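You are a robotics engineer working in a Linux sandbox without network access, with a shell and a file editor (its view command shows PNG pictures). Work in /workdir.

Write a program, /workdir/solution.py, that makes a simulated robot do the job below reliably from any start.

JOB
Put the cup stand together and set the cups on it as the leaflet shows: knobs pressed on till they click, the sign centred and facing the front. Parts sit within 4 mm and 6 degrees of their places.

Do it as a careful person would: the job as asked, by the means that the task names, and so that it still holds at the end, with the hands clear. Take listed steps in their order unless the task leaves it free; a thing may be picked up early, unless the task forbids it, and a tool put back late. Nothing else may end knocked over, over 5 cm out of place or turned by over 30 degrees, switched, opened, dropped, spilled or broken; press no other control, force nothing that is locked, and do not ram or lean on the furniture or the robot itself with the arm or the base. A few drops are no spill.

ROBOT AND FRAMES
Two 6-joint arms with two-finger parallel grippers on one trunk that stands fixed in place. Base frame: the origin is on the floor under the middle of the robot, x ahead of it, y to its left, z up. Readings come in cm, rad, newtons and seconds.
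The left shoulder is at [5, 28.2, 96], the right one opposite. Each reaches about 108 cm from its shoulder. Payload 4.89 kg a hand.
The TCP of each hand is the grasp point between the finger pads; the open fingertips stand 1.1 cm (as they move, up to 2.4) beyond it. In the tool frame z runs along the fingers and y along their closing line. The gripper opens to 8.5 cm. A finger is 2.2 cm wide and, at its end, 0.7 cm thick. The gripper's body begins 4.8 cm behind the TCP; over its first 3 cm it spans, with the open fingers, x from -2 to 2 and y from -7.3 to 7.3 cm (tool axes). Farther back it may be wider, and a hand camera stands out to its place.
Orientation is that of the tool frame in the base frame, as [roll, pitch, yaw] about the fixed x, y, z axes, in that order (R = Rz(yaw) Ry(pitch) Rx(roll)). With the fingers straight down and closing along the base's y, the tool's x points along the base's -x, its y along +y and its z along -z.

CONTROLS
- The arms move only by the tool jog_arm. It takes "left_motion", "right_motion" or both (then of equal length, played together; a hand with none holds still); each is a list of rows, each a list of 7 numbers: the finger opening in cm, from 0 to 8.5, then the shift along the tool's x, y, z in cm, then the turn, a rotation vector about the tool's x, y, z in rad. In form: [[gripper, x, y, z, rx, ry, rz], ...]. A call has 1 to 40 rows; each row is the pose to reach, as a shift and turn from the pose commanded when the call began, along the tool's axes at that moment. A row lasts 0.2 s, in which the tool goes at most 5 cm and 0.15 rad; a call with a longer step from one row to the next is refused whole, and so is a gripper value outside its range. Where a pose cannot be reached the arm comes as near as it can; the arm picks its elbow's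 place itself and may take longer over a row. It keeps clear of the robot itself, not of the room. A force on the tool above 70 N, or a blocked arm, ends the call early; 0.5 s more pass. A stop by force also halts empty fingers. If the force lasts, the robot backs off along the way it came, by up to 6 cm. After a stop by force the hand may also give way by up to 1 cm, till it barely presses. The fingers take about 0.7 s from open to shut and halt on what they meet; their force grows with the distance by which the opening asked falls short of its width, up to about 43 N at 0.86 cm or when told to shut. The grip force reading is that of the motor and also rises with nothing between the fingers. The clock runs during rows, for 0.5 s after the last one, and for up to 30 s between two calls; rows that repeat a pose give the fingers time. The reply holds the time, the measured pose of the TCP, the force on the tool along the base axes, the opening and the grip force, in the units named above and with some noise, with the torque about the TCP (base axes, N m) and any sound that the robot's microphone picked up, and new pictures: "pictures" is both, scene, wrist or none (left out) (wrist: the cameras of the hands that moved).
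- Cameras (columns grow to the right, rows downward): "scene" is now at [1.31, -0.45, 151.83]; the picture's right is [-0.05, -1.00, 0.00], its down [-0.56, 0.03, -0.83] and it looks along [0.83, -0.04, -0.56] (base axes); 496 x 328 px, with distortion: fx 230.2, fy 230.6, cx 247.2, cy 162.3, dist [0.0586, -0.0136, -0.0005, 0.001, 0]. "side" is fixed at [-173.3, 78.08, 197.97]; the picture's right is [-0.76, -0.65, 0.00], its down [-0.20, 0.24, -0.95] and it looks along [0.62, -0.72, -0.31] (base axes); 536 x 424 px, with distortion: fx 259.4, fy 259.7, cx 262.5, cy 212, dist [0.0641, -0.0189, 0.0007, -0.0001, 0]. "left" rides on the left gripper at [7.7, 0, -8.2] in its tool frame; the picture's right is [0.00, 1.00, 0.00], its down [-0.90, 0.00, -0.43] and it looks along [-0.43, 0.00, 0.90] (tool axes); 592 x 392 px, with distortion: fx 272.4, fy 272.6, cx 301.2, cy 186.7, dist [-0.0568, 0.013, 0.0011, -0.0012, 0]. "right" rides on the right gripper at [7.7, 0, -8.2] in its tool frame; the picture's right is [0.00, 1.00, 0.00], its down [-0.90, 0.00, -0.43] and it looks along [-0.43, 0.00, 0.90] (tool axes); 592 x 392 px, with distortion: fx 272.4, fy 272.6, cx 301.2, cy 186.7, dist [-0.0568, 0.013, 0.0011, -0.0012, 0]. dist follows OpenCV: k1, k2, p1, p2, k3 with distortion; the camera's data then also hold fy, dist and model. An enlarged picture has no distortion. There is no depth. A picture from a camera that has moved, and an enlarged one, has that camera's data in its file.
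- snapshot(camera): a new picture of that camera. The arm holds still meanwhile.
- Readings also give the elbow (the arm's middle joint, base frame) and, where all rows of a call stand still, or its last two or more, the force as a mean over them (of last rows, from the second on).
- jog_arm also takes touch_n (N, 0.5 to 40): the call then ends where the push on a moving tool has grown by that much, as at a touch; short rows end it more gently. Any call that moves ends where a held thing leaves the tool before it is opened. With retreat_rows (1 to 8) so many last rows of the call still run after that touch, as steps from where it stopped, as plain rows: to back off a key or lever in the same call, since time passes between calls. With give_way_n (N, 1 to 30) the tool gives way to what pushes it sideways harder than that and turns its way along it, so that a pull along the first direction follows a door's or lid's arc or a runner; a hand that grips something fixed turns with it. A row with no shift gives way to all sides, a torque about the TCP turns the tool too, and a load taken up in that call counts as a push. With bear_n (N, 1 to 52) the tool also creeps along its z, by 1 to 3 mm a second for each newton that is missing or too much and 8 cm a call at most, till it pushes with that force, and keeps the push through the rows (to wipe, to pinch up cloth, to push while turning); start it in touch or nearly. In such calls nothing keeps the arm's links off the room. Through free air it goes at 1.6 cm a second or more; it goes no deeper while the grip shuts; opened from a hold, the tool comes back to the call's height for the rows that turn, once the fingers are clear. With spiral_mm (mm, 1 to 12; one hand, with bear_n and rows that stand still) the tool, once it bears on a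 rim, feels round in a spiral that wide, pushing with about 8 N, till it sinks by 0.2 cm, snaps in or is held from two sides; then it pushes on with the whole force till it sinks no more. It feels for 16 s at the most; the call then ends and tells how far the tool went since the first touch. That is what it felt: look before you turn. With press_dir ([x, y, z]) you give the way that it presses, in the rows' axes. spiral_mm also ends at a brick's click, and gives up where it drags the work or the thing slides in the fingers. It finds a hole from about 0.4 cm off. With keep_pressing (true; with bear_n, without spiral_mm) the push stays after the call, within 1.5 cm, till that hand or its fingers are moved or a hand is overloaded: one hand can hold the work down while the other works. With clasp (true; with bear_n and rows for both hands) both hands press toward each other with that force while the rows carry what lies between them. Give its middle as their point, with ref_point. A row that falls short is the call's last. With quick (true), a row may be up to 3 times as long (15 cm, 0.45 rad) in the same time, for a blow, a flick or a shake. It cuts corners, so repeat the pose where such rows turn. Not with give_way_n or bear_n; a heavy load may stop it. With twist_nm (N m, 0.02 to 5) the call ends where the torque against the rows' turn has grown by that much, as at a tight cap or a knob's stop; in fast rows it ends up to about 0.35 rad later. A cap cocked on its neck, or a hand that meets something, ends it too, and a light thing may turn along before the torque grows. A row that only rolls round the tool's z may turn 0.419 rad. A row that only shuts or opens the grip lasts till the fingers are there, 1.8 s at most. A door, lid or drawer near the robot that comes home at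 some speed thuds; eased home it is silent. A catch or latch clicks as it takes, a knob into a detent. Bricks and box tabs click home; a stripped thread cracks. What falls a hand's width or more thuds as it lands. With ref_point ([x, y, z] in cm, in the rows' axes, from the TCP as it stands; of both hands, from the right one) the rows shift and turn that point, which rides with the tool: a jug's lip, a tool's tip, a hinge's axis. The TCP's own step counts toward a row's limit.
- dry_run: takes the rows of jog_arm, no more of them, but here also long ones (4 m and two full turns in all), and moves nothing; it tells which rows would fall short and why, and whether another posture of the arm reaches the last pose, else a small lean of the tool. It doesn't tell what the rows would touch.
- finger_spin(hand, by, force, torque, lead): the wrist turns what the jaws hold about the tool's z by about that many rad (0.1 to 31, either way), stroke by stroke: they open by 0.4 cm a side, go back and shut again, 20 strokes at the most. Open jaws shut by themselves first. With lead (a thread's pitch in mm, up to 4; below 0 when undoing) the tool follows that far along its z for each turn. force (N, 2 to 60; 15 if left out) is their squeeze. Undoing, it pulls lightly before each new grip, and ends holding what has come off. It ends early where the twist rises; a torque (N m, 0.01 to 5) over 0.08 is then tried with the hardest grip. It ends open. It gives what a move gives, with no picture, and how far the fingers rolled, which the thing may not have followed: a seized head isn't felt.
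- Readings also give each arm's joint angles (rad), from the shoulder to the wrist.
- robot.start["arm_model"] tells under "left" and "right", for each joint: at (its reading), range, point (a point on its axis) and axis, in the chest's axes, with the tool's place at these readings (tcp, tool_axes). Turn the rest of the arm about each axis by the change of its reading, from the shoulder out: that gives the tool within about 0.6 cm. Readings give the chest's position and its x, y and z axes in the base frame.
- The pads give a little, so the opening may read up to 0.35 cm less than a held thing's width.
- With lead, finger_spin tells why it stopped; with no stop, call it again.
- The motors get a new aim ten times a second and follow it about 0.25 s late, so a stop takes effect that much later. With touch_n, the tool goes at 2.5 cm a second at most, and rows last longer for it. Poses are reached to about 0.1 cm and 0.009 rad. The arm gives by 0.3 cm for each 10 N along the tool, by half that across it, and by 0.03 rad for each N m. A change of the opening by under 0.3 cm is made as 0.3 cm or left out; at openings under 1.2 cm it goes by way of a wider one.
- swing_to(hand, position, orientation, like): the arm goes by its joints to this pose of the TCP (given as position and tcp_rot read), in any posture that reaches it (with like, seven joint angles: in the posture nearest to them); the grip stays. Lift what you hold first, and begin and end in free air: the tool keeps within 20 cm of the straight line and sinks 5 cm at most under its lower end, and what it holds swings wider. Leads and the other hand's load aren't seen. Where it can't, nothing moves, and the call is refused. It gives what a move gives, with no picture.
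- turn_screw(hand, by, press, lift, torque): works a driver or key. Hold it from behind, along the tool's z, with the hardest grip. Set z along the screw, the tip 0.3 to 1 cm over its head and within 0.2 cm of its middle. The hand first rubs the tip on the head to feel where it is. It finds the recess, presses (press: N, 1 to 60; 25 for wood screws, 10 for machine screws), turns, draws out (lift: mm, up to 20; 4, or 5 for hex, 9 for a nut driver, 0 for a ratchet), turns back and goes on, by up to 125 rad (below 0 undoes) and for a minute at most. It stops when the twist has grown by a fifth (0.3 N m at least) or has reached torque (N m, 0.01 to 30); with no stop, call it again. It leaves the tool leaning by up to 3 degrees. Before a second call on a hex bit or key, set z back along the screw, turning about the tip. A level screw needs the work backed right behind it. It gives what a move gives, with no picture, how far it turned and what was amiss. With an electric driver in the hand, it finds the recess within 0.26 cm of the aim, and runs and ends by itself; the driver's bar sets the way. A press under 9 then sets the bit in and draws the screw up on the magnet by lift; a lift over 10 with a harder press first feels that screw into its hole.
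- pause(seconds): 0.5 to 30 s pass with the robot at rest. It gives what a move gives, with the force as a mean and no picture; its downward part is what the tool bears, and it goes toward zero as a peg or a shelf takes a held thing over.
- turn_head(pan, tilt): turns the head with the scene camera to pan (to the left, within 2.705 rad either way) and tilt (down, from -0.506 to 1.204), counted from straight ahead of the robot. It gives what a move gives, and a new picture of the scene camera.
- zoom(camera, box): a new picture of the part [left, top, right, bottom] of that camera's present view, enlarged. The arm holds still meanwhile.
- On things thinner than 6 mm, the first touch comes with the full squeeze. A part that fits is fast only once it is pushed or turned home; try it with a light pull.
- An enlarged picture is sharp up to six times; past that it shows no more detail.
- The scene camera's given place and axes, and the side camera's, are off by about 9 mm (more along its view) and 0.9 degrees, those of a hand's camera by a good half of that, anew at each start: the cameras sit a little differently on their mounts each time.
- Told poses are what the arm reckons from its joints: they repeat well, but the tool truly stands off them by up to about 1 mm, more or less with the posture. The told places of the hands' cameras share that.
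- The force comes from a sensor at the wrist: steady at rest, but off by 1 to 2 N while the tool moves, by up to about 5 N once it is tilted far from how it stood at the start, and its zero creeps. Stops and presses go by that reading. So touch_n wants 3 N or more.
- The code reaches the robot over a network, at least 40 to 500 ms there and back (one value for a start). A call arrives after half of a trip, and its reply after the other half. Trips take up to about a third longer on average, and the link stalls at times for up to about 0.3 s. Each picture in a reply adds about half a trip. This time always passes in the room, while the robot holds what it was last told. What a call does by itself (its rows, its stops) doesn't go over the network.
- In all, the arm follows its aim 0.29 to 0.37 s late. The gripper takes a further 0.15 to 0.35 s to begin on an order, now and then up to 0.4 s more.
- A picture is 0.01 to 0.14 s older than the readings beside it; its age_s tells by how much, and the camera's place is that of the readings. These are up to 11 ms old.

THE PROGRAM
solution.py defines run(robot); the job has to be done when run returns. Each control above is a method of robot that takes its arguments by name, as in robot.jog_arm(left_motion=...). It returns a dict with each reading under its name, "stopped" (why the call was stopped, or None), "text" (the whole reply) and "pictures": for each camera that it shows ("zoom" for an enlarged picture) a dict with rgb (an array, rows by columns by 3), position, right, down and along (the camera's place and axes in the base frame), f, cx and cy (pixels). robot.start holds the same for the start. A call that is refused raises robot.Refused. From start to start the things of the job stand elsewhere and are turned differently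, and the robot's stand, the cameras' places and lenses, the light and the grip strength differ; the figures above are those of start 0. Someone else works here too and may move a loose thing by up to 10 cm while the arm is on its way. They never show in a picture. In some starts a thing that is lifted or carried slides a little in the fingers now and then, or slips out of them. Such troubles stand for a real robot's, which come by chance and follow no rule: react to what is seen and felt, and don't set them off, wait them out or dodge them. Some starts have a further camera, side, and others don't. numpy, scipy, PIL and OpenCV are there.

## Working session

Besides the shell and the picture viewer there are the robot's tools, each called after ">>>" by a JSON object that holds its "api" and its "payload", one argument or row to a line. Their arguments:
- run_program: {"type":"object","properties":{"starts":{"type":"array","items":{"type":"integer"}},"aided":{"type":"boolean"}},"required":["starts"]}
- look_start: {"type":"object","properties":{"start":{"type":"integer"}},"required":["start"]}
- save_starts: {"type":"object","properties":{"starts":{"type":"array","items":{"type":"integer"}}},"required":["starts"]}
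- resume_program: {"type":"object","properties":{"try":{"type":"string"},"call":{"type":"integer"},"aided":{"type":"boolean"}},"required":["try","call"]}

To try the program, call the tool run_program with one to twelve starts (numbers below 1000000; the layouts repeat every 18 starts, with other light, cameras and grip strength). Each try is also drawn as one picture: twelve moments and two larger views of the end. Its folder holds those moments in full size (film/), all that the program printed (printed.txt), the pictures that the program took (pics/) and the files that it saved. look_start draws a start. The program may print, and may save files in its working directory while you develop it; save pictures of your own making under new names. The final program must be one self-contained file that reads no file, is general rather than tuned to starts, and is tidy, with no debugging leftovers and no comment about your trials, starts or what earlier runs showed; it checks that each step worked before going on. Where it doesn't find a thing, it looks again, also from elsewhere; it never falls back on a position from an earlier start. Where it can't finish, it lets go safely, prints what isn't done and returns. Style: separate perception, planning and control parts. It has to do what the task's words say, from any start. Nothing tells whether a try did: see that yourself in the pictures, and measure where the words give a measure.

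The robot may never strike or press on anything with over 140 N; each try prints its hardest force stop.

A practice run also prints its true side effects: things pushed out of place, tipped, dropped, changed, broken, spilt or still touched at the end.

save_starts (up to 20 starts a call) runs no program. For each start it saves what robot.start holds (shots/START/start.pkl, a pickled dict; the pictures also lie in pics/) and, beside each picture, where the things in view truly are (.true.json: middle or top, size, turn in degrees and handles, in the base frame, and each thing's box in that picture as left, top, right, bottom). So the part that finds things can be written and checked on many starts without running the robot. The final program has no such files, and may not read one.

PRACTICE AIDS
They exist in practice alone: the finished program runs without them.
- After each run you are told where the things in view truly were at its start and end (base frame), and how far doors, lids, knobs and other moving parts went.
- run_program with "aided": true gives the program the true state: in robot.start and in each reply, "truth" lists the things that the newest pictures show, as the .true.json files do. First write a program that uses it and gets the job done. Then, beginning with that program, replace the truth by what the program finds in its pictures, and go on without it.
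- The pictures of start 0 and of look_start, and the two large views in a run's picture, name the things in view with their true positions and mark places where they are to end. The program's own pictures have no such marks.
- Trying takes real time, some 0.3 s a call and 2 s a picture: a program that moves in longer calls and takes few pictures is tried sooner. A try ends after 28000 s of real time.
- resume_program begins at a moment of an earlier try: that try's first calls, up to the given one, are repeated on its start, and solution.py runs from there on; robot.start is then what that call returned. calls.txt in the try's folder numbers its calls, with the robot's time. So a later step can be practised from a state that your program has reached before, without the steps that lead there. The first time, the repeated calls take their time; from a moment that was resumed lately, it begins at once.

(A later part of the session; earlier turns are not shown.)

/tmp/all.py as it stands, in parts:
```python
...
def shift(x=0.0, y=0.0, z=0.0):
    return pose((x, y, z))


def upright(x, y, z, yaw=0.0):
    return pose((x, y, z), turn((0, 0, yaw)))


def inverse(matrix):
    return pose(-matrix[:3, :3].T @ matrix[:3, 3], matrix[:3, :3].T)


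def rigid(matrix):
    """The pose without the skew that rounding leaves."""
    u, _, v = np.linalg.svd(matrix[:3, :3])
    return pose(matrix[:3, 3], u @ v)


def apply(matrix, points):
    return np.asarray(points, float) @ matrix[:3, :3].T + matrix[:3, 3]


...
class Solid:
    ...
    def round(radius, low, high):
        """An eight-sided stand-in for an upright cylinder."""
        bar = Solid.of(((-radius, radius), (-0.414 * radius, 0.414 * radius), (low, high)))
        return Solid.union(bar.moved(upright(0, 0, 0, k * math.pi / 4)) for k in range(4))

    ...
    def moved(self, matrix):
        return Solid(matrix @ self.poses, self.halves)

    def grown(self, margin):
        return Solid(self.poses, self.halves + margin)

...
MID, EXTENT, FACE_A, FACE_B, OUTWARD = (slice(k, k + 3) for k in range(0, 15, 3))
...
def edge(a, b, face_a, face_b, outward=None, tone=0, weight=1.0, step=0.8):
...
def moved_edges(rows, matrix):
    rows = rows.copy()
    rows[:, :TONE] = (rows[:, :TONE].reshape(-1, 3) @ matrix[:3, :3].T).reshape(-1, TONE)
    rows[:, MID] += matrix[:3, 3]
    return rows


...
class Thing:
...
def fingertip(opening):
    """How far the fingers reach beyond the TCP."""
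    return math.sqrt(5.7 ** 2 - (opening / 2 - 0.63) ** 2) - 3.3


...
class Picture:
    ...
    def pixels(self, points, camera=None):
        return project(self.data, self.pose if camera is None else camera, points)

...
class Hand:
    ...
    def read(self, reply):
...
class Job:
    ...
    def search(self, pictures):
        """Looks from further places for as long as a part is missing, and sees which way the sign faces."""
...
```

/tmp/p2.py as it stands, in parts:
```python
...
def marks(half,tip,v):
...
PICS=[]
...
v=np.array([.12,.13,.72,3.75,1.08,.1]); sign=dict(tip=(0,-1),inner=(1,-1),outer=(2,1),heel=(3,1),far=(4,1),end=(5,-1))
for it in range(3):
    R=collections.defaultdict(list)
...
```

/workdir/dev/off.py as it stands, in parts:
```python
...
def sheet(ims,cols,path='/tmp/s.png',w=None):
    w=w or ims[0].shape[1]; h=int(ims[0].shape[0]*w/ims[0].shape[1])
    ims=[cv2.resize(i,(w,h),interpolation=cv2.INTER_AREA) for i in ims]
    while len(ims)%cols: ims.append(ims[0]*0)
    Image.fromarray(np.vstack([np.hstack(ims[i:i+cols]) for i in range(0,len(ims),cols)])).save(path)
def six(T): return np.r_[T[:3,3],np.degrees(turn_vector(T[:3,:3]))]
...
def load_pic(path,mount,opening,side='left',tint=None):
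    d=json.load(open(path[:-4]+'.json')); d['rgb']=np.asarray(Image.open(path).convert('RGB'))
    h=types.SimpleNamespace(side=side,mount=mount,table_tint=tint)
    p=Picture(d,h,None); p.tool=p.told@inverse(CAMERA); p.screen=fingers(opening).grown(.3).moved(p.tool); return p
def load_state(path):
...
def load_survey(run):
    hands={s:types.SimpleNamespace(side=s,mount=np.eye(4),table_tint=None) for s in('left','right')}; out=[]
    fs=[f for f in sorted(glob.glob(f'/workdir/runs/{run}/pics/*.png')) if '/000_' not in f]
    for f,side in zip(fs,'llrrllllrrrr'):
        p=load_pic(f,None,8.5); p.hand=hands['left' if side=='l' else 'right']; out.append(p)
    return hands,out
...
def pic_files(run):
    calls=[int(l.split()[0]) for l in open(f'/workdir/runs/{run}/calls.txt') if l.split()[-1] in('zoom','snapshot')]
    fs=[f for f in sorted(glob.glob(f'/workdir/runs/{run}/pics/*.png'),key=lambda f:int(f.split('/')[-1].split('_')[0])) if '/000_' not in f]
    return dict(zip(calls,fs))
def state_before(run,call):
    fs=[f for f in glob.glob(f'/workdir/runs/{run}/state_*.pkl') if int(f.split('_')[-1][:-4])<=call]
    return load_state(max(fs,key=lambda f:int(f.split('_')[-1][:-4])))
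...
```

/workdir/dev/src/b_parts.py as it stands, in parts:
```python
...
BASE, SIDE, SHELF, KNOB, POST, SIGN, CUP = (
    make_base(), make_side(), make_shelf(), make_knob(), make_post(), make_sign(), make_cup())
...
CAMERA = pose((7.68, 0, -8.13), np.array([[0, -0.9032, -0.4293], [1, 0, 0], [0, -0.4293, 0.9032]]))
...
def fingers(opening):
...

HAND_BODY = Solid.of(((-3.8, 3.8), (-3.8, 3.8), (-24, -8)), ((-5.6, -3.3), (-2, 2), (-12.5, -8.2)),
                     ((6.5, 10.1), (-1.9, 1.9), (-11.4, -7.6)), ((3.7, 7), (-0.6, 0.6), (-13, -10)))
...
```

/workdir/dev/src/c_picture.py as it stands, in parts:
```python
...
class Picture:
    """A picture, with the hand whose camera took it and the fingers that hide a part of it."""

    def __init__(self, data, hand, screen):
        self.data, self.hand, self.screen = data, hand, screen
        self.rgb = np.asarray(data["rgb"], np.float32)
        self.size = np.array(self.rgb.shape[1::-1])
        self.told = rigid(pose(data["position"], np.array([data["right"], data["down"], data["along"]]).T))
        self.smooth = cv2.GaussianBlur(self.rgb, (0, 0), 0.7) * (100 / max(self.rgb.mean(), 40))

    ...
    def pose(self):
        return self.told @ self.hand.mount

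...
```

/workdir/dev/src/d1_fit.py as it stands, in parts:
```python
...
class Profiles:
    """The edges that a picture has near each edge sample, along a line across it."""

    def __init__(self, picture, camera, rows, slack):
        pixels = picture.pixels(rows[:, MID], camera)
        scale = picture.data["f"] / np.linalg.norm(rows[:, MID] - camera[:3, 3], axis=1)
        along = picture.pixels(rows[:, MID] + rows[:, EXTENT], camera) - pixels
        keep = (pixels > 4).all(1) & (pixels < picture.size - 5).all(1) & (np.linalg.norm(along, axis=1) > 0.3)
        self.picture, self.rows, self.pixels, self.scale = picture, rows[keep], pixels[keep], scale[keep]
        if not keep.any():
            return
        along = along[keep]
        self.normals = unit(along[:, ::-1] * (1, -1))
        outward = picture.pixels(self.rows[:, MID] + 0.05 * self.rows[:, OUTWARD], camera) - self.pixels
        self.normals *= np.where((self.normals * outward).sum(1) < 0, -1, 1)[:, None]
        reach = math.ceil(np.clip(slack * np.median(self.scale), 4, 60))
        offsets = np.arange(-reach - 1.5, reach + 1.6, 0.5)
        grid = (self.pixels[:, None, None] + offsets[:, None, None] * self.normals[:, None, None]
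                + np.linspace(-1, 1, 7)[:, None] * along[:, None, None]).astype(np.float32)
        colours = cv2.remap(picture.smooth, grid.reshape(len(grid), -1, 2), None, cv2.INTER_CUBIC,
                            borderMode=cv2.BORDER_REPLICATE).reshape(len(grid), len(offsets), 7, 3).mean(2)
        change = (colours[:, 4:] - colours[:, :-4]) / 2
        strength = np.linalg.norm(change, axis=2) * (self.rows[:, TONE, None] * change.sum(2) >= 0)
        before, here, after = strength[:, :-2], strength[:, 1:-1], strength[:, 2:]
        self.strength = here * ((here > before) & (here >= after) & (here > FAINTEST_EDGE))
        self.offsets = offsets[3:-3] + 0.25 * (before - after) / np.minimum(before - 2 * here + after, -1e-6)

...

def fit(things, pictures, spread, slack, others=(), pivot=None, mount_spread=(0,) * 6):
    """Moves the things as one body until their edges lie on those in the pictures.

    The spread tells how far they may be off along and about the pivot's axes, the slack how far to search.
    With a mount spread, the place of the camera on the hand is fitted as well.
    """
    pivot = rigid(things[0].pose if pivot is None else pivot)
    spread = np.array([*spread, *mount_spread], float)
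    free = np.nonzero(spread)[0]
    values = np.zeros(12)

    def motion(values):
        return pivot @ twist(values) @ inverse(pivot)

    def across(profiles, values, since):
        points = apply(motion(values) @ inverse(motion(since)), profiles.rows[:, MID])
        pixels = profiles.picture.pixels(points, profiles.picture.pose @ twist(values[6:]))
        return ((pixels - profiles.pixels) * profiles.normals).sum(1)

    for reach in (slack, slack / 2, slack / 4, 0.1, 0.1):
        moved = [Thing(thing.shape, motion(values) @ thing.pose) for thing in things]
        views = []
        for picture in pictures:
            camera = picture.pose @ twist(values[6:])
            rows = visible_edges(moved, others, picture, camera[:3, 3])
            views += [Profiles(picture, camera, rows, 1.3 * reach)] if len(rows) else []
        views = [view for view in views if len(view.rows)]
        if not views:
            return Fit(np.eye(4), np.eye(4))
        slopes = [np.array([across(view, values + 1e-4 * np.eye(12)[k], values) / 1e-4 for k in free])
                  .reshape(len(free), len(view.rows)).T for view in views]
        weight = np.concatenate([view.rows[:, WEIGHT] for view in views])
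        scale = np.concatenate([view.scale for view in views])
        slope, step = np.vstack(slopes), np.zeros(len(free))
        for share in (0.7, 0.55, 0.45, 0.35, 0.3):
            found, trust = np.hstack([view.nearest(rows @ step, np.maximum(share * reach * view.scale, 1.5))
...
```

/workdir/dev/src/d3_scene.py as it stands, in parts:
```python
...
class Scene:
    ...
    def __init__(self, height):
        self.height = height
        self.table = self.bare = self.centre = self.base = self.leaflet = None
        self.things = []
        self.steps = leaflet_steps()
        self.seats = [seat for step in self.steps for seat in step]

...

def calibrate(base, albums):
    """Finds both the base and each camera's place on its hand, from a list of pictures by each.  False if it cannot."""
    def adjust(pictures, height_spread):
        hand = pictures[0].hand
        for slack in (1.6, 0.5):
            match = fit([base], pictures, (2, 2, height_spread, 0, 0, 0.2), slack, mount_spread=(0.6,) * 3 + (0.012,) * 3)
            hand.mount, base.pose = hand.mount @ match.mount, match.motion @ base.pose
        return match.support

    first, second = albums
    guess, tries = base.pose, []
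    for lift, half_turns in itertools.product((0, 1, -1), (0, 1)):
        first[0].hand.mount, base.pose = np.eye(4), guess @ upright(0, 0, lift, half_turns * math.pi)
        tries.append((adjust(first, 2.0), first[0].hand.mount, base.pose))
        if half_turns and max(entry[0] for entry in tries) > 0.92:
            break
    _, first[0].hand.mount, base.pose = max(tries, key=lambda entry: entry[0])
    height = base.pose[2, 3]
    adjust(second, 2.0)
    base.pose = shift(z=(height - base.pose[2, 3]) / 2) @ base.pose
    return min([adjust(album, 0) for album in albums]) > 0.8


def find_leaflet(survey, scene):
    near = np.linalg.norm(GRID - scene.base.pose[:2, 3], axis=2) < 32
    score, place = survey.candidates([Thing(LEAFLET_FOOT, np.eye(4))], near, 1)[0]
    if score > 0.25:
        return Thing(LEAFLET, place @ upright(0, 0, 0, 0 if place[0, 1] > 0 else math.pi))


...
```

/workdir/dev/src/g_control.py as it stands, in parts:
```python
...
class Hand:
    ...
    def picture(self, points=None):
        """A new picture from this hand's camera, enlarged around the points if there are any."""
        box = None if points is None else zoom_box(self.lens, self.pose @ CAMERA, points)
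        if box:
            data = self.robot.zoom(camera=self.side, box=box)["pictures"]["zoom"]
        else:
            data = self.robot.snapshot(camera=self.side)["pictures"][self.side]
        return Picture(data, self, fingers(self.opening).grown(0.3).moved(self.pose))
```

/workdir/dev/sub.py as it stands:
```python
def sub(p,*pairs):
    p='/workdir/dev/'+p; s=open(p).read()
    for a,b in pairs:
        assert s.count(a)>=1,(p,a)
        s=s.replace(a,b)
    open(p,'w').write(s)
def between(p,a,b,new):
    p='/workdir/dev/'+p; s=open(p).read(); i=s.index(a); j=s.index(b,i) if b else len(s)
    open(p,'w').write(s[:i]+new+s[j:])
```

```bash
cd /workdir/dev && sed -i 's/range(3)/range(8)/' /tmp/p2.py && cat >> /tmp/p2.py <<'EOF'
print(np.round(R['tip'],2))
ims=[]
for p in PICS[2:16:4]:
    im=np.clip(255*(p.rgb*(110/p.rgb.mean())/255)**.7,0,255).astype(np.uint8); c=np.round(p.pixels(apply(p.tool,[(0,-4.6,-.3)]))[0]).astype(int)-(45,70); k=6
    im=cv2.resize(im[c[1]:c[1]+140,c[0]:c[0]+80],None,fx=k,fy=k,interpolation=cv2.INTER_CUBIC)
    for name,s,rows in marks(4.25,fingertip(8.5),v):
        for u in p.pixels(apply(p.tool,rows[:,MID])): cv2.circle(im,tuple(np.round((u-c+.5)*k-.5).astype(int)),2,(0,255,0),-1)
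    ims.append(im)
sheet(ims,4)
EOF
python /tmp/p2.py
```

```text
[0.175, 0.17, 0.721, 3.723, 1.053, -0.0] {'tip': (88, 0.096), 'inner': (88, 0.082), 'outer': (88, 0.073), 'heel': (88, 0.07), 'far': (88, 0.157), 'end': (88, 0.139)}
[0.216, 0.17, 0.721, 3.71, 1.053, -0.0] {'tip': (88, 0.089), 'inner': (88, 0.082), 'outer': (88, 0.073), 'heel': (88, 0.077), 'far': (88, 0.157), 'end': (88, 0.142)}
[0.256, 0.17, 0.721, 3.709, 1.054, -0.001] {'tip': (88, 0.089), 'inner': (88, 0.082), 'outer': (88, 0.073), 'heel': (88, 0.076), 'far': (88, 0.157), 'end': (88, 0.142)}
[0.269, 0.17, 0.721, 3.709, 1.053, -0.0] {'tip': (88, 0.09), 'inner': (88, 0.082), 'outer': (88, 0.073), 'heel': (88, 0.076), 'far': (88, 0.157), 'end': (88, 0.142)}
[0.277, 0.17, 0.721, 3.709, 1.054, -0.001] {'tip': (88, 0.086), 'inner': (88, 0.082), 'outer': (88, 0.073), 'heel': (88, 0.076), 'far': (88, 0.157), 'end': (88, 0.142)}
[0.281, 0.17, 0.721, 3.709, 1.053, -0.0] {'tip': (88, 0.081), 'inner': (88, 0.082), 'outer': (88, 0.073), 'heel': (88, 0.076), 'far': (88, 0.157), 'end': (88, 0.142)}
[0.283, 0.17, 0.721, 3.709, 1.053, -0.0] {'tip': (88, 0.081), 'inner': (88, 0.082), 'outer': (88, 0.073), 'heel': (88, 0.076), 'far': (88, 0.157), 'end': (88, 0.142)}
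[0.283, 0.17, 0.721, 3.709, 1.054, -0.001] {'tip': (88, 0.081), 'inner': (88, 0.082), 'outer': (88, 0.073), 'heel': (88, 0.076), 'far': (88, 0.157), 'end': (88, 0.142)}
[-0.14  0.01 -0.17 -0.1  -0.06 -0.17 -0.12 -0.14 -0.01  0.02 -0.01  0.01  0.01  0.16 -0.06  0.04  0.04  0.03  0.04 -0.06  0.08  0.   -0.01 -0.06  0.14  0.12  0.04  0.02  0.09  0.05  0.07 -0.01  0.05
 -0.08 -0.13 -0.09 -0.18  0.01 -0.09 -0.1  -0.02  0.16  0.01  0.01  0.04 -0.08  0.01 -0.08 -0.06 -0.05 -0.18 -0.11  0.08  0.03  0.09  0.04 -0.04  0.06 -0.02 -0.01  0.09  0.08  0.09  0.09 -0.02 -0.03
  0.   -0.05 -0.02 -0.1   0.01 -0.08 -0.01  0.09 -0.01 -0.07 -0.05  0.08  0.14  0.04  0.07  0.07  0.05  0.    0.14  0.12  0.12  0.02]
```

View /tmp/s.png

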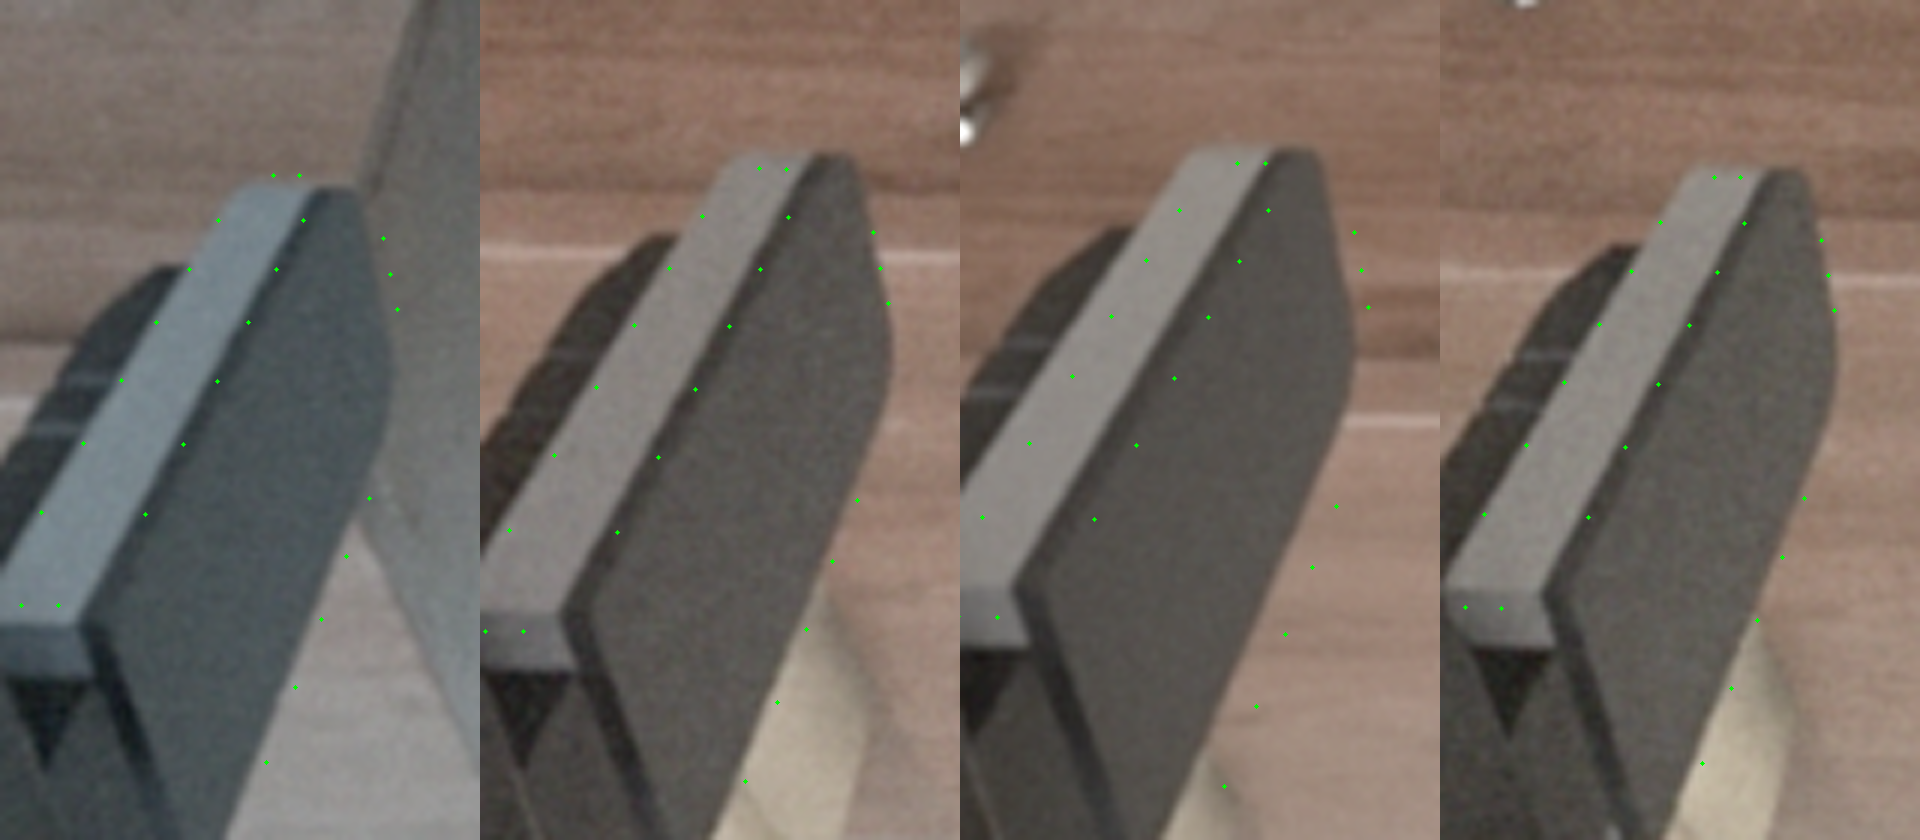

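```bash
cd /workdir/dev && cat > /tmp/p3.py <<'EOF'
exec(open('/workdir/dev/off.py').read())
for run in [r.split('/')[-1] for r in sorted(glob.glob('/workdir/runs/016*'))]:
    out=[]
    for call in (3,11):
        l=[l for l in open(f'/workdir/runs/{run}/dev.log') if l.startswith(f' #{call-1} ')][0]
        pos=np.array(re.search(r'-> \[(.*?)\]',l).group(1).split(),float)
        p=load_pic(pic_files(run)[call],np.eye(4),8.5); out.append(p.tool[:3,3]-pos)
    print(run[-3:],*out,p.data['f'],p.data['cx'],p.data['cy'],p.size)
EOF
python /tmp/p3.py
```

```text
113 [ 0.06 -0.03 -0.05] [-0.03 -0.04  0.07] 272.4 301.2 186.7 [592 392]
114 [ 0.06  0.02 -0.04] [-0.01 -0.01  0.01] 272.4 301.2 186.7 [592 392]
115 [-0.03 -0.11 -0.  ] [ 0.03 -0.08  0.02] 272.4 301.2 186.7 [592 392]
116 [-0.07  0.   -0.07] [ 0.01 -0.    0.04] 272.4 301.2 186.7 [592 392]
117 [-0.06 -0.06 -0.04] [ 0.04 -0.02  0.08] 272.4 301.2 186.7 [592 392]
118 [-0.02  0.01 -0.05] [0.05 0.01 0.06] 272.4 301.2 186.7 [592 392]
119 [-0.06  0.04 -0.04] [-0.04 -0.06 -0.03] 272.4 301.2 186.7 [592 392]
120 [-0.05 -0.12 -0.01] [ 0.05 -0.04  0.03] 272.4 301.2 186.7 [592 392]
121 [-0.04  0.02 -0.03] [ 0.02 -0.03  0.03] 272.4 301.2 186.7 [592 392]
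122 [ 0.02  0.03 -0.02] [-0.05  0.05  0.08] 272.4 301.2 186.7 [592 392]
123 [-0.06  0.01 -0.04] [-0.01 -0.04  0.04] 272.4 301.2 186.7 [592 392]
124 [ 0.01  0.03 -0.02] [-0.05  0.02  0.06] 272.4 301.2 186.7 [592 392]
```

```bash
cd /workdir && cp solution.py /tmp/sol_016.py && cat > solution.py <<'EOF'
import numpy as np
np.set_printoptions(precision=2, suppress=True)
def run(robot):
    r = robot.snapshot(camera="left"); print(sorted(r)); r = robot.zoom(camera="left", box=[100, 100, 300, 240]); print(sorted(r))
    p = np.array(robot.start["left_position"])
    for extra in (0, 1, 2):
        for s, step in ((1, 4), (-1, 4), (1, 1), (-1, 1)):
            rows = [[8.5, s * step * k * .7, s * step * k * .7, 0, 0, 0, 0] for k in (1, 2, 3)]
            r = robot.jog_arm(left_motion=rows + rows[-1:] * extra, pictures="none")
            a = np.array(r["left_position"]); b = np.array(robot.pause(seconds=0.5)["left_position"]); c = np.array(robot.pause(seconds=1)["left_position"])
            p = p + (s * step * 2.1, -s * step * 2.1, 0) * np.array([1, 1, 0])
            print(extra, step, a - c, b - c, c)
EOF
```

```text
(no output)
```

>>> {"api": "run_program", "payload": {
  "starts": [0]
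}}

```text
start 0: the program ran to its end; ended at 52 s after 38 calls; force stops 0; side effects: none; picture: runs/017_start0/film.png
truly, at the start (base frame, cm): cup stand base middle [84.8, -2.9, 74.0], turned -96.0 degrees; stepped side middle [87.8, -22.4, 80.6], turned -86.0 degrees; sign post middle [74.8, -23.3, 83.0], turned -86.0 degrees; stepped side middle [88.2, -28.0, 80.6], turned -86.0 degrees; sign post middle [75.3, -28.9, 83.0], turned -86.0 degrees; stand shelf middle [77.2, 17.2, 73.6], turned -1.0 degrees; green sipping cup middle [72.4, -36.8, 74.6], turned -6.0 degrees; green sipping cup middle [84.0, -46.9, 74.6], turned -179.0 degrees; stand shelf middle [81.9, 27.3, 73.6], turned -4.0 degrees; white sipping cup middle [82.4, -36.5, 74.6], turned -169.0 degrees; white sipping cup middle [100.6, -43.1, 74.6], turned -2.0 degrees; stand shelf middle [75.7, 37.9, 73.6], turned -10.0 degrees; red sipping cup middle [92.7, -36.1, 74.6], turned -179.0 degrees; red sipping cup middle [75.5, -45.8, 74.6], turned 163.0 degrees; cup sign middle [64.4, -35.0, 76.3], turned -85.0 degrees; black knob middle [63.3, 6.9, 74.0], turned -104.0 degrees
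truly, at the end (base frame, cm): cup stand base middle [84.8, -2.9, 74.0], turned -96.0 degrees; stepped side middle [87.8, -22.4, 80.6], turned -86.0 degrees; sign post middle [74.8, -23.3, 83.0], turned -86.0 degrees; stepped side middle [88.2, -28.0, 80.6], turned -86.0 degrees; sign post middle [75.3, -28.9, 83.0], turned -86.0 degrees; stand shelf middle [77.2, 17.2, 73.6], turned -1.0 degrees; green sipping cup middle [72.4, -36.8, 74.6], turned -6.0 degrees; green sipping cup middle [84.0, -46.9, 74.6], turned -179.0 degrees; stand shelf middle [81.9, 27.3, 73.6], turned -4.0 degrees; white sipping cup middle [82.4, -36.5, 74.6], turned -169.0 degrees; white sipping cup middle [100.6, -43.1, 74.6], turned -2.0 degrees; stand shelf middle [75.7, 37.9, 73.6], turned -10.0 degrees; red sipping cup middle [92.7, -36.1, 74.6], turned -179.0 degrees; red sipping cup middle [75.5, -45.8, 74.6], turned 163.0 degrees; cup sign middle [64.4, -35.0, 76.3], turned -85.0 degrees; black knob middle [63.3, 6.9, 74.0], turned -104.0 degrees
['pictures', 'stopped', 'taken', 'text']
['2.72 times; it has an f, cx and cy of its own', 'pictures', 'stopped', 'text']
0 4 [-0.01  0.01  0.  ] [-0.01  0.    0.  ] [ 56.6   32.64 100.9 ]
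0 4 [-0.05 -0.04 -0.02] [0. 0. 0.] [ 64.99  24.29 100.92]
0 1 [0.   0.01 0.01] [0. 0. 0.] [ 62.9   26.36 100.92]
0 1 [0.   0.   0.01] [0.   0.   0.01] [ 64.95  24.27 100.92]
1 4 [ 0.01  0.   -0.01] [0. 0. 0.] [ 56.57  32.67 100.91]
1 4 [ 0.01 -0.01 -0.02] [0. 0. 0.] [ 64.95  24.3  100.89]
1 1 [0.   0.01 0.01] [ 0.    0.   -0.01] [ 62.87  26.33 100.9 ]
1 1 [ 0.   -0.01 -0.01] [0. 0. 0.] [ 64.99  24.26 100.96]
2 4 [-0.01  0.01  0.  ] [0. 0. 0.] [ 56.56  32.63 100.94]
2 4 [0.01 0.   0.  ] [0. 0. 0.] [ 64.98  24.24 100.94]
2 1 [-0.01  0.    0.  ] [ 0.    0.   -0.01] [ 62.88  26.38 100.89]
2 1 [ 0.   -0.01  0.  ] [0. 0. 0.] [ 64.98  24.28 100.89]
```

```bash
cd /workdir/dev && cp -r src /tmp/src_016 && cat > /tmp/e.py <<'EOF'
exec(open('/workdir/dev/sub.py').read())
sub('src/b_parts.py',('''HAND_BODY = ''','''def pad_edges(opening):
    """The edges of the finger pads that the hand's own camera sees."""
    half, tip = opening / 2, fingertip(opening)
    x, y, z = np.eye(3)
    rows = np.vstack([
        edge((1.08, half + 0.17, tip - 3.5), (1.08, half + 0.17, tip - 0.4), x, x, -y, -1, step=0.4),
        edge((1.08, half + 0.72, tip - 3.5), (1.08, half + 0.72, tip - 0.4), x, x, y, step=0.4),
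        edge((1.08, half + 0.15, tip - 0.28), (1.08, half + 0.75, tip - 0.28), x, x, z, step=0.15),
        edge((1.08, half + 0.15, tip - 3.71), (1.08, half + 0.75, tip - 3.71), x, x, -z, -1, step=0.15),
        edge((-1.05, half, tip - 3.4), (-1.05, half, tip - 0.7), x, x, -x, 1, step=0.4)])
    return np.vstack([rows, moved_edges(rows, np.diag([1, -1, 1, 1]))])


HAND_BODY = '''))
sub('src/c_picture.py',('''    def __init__(self, data, hand, screen):
        self.data, self.hand, self.screen = data, hand, screen
''','''    def __init__(self, data, hand):
        self.data, self.hand = data, hand
        self.screen = fingers(hand.opening).grown(0.3).moved(hand.pose)
        self.pads = moved_edges(pad_edges(hand.opening), hand.pose)
'''))
sub('src/g_control.py',('Picture(data, self, fingers(self.opening).grown(0.3).moved(self.pose))','Picture(data, self)'))
sub('src/d1_fit.py',
('''    def __init__(self, picture, camera, rows, slack):
''','''    def __init__(self, picture, camera, rows, slack):
        self.on_hand = rows is picture.pads
'''),
('mount_spread=(0,) * 6):','mount_spread=(0,) * 6, pads=False):'),
('''is fitted as well.
''','''is fitted as well; the hand's own pads help in that.
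'''),
('''    pivot = rigid(things[0].pose if pivot is None else pivot)
''','''    pivot = shift(*things[0].pose[:3, 3]) if pivot is None else rigid(pivot)
'''),
('''        points = apply(motion(values) @ inverse(motion(since)), profiles.rows[:, MID])
''','''        points = profiles.rows[:, MID]
        points = points if profiles.on_hand else apply(motion(values) @ inverse(motion(since)), points)
'''),
('''if len(rows) else []
''','''if len(rows) else []
            views += [Profiles(picture, camera, picture.pads, 1.3 * reach)] if pads else []
'''))
between('src/d3_scene.py','def calibrate','def find_leaflet','''def calibrate(base, albums):
    """Finds both the base and each camera's place on its hand, from a list of pictures by each.  False if it cannot."""
    def adjust(pictures, height_spread, slacks):
        hand = pictures[0].hand
        for slack in slacks:
            match = fit([base], pictures, (2, 2, height_spread, 0, 0, 0.2), slack,
                        mount_spread=(0.6,) * 3 + (0.012,) * 3, pads=slack < 0.4)
            hand.mount, base.pose = hand.mount @ match.mount, match.motion @ base.pose
        return match.support

    first, second = albums
    guess, tries = base.pose, []
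    for lift, half_turns in itertools.product((0, 1, -1), (0, 1)):
        first[0].hand.mount, base.pose = np.eye(4), guess @ upright(0, 0, lift, half_turns * math.pi)
        tries.append((adjust(first, 2.0, (1.6, 0.5)), first[0].hand.mount, base.pose))
        if half_turns and max(entry[0] for entry in tries) > 0.92:
            break
    _, first[0].hand.mount, base.pose = max(tries, key=lambda entry: entry[0])
    adjust(first, 2.0, [0.3])
    height = base.pose[2, 3]
    adjust(second, 2.0, (1.6, 0.5, 0.3))
    base.pose = shift(z=(height - base.pose[2, 3]) / 2) @ base.pose
    return min([adjust(album, 0, [0.3]) for album in albums]) > 0.8


''')
sub('off.py',('''    h=types.SimpleNamespace(side=side,mount=mount,table_tint=tint)
    p=Picture(d,h,None); p.tool=p.told@inverse(CAMERA); p.screen=fingers(opening).grown(.3).moved(p.tool); return p''',
'''    tool=rigid(pose(d['position'],np.array([d['right'],d['down'],d['along']]).T))@inverse(CAMERA)
    h=types.SimpleNamespace(side=side,mount=mount,table_tint=tint,pose=tool,opening=opening)
    p=Picture(d,h); p.tool=tool; return p'''))
EOF
python /tmp/e.py; cat > /tmp/p4.py <<'EOF'
exec(open('/workdir/dev/off.py').read())
_fit=fit; LOG=[]
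def fit(*a,**k):
    m=_fit(*a,**k); LOG.append((k.get('pads'),m.support,(m.motion@a[0][0].pose)[:3,3].copy())); return m
out={}
for run in [r.split('/')[-1] for r in sorted(glob.glob('/workdir/runs/016*'))]:
    if run.endswith('118'): continue
    hands,P=load_survey(run); sc,H=state_before(run,40); LOG.clear()
    base=Thing(BASE,sc.base.pose@upright(.3,.3,.2,.01)); ok=calibrate(base,[[p for p in P if p.hand is h] for h in hands.values()])
    L=[l for l in LOG if l[0]]
    print(run[-3:],ok,round(sc.height,2),[round(float(l[2][2]),2) for l in L[:3]],[round(float(l[1]),2) for l in L[2:]],'xy diff',(L[2][2]-L[3][2])[:2],*[six(inverse(H[k][0])@h.mount)[:3] for k,h in enumerate(hands.values())])
    out[run]=[h.mount for h in hands.values()]
pickle.dump(out,open('/tmp/mounts.pkl','wb'))
EOF
python /tmp/p4.py
```

```text
113 True 73.11 [73.11, 73.08, 73.1] [0.95, 0.96] xy diff [0.13 0.01] [ 0.   -0.13  0.  ] [ 0.09 -0.11  0.01]
114 True 72.95 [72.95, 72.96, 72.96] [0.98, 0.96] xy diff [0.21 0.12] [-0.02 -0.02 -0.01] [0.   0.12 0.  ]
115 True 72.97 [72.95, 73.0, 72.98] [0.99, 0.91] xy diff [-0.17  0.11] [0.04 0.01 0.01] [-0.    0.09 -0.  ]
116 True 72.91 [72.94, 72.98, 72.96] [0.97, 0.96] xy diff [-0.14  0.01] [-0.01  0.06 -0.03] [ 0.05  0.02 -0.06]
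117 True 73.12 [73.14, 73.08, 73.11] [0.95, 0.96] xy diff [-0.02 -0.06] [-0.13 -0.1  -0.  ] [ 0.04 -0.13 -0.  ]
119 True 72.95 [73.0, 73.01, 73.01] [0.97, 0.96] xy diff [-0.04  0.15] [-0.06 -0.   -0.06] [ 0.15 -0.07 -0.07]
120 True 73.07 [73.02, 73.14, 73.08] [0.97, 0.99] xy diff [-0.19 -0.07] [-0.01 -0.05  0.01] [ 0.1   0.01 -0.06]
121 True 73.02 [72.99, 73.09, 73.04] [0.97, 0.99] xy diff [-0.13  0.06] [-0.04  0.01 -0.02] [-0.01  0.03 -0.03]
122 True 73.07 [73.04, 73.08, 73.06] [0.94, 0.94] xy diff [ 0.09 -0.02] [ 0.04 -0.01  0.03] [ 0.05 -0.04 -0.01]
123 True 73.0 [72.95, 73.08, 73.01] [0.98, 0.98] xy diff [-0.13  0.07] [-0.01 -0.02  0.  ] [ 0.11  0.05 -0.06]
124 True 72.97 [72.95, 73.05, 73.0] [0.98, 0.95] xy diff [0.03 0.04] [ 0.02  0.03 -0.01] [ 0.04  0.04 -0.04]
```

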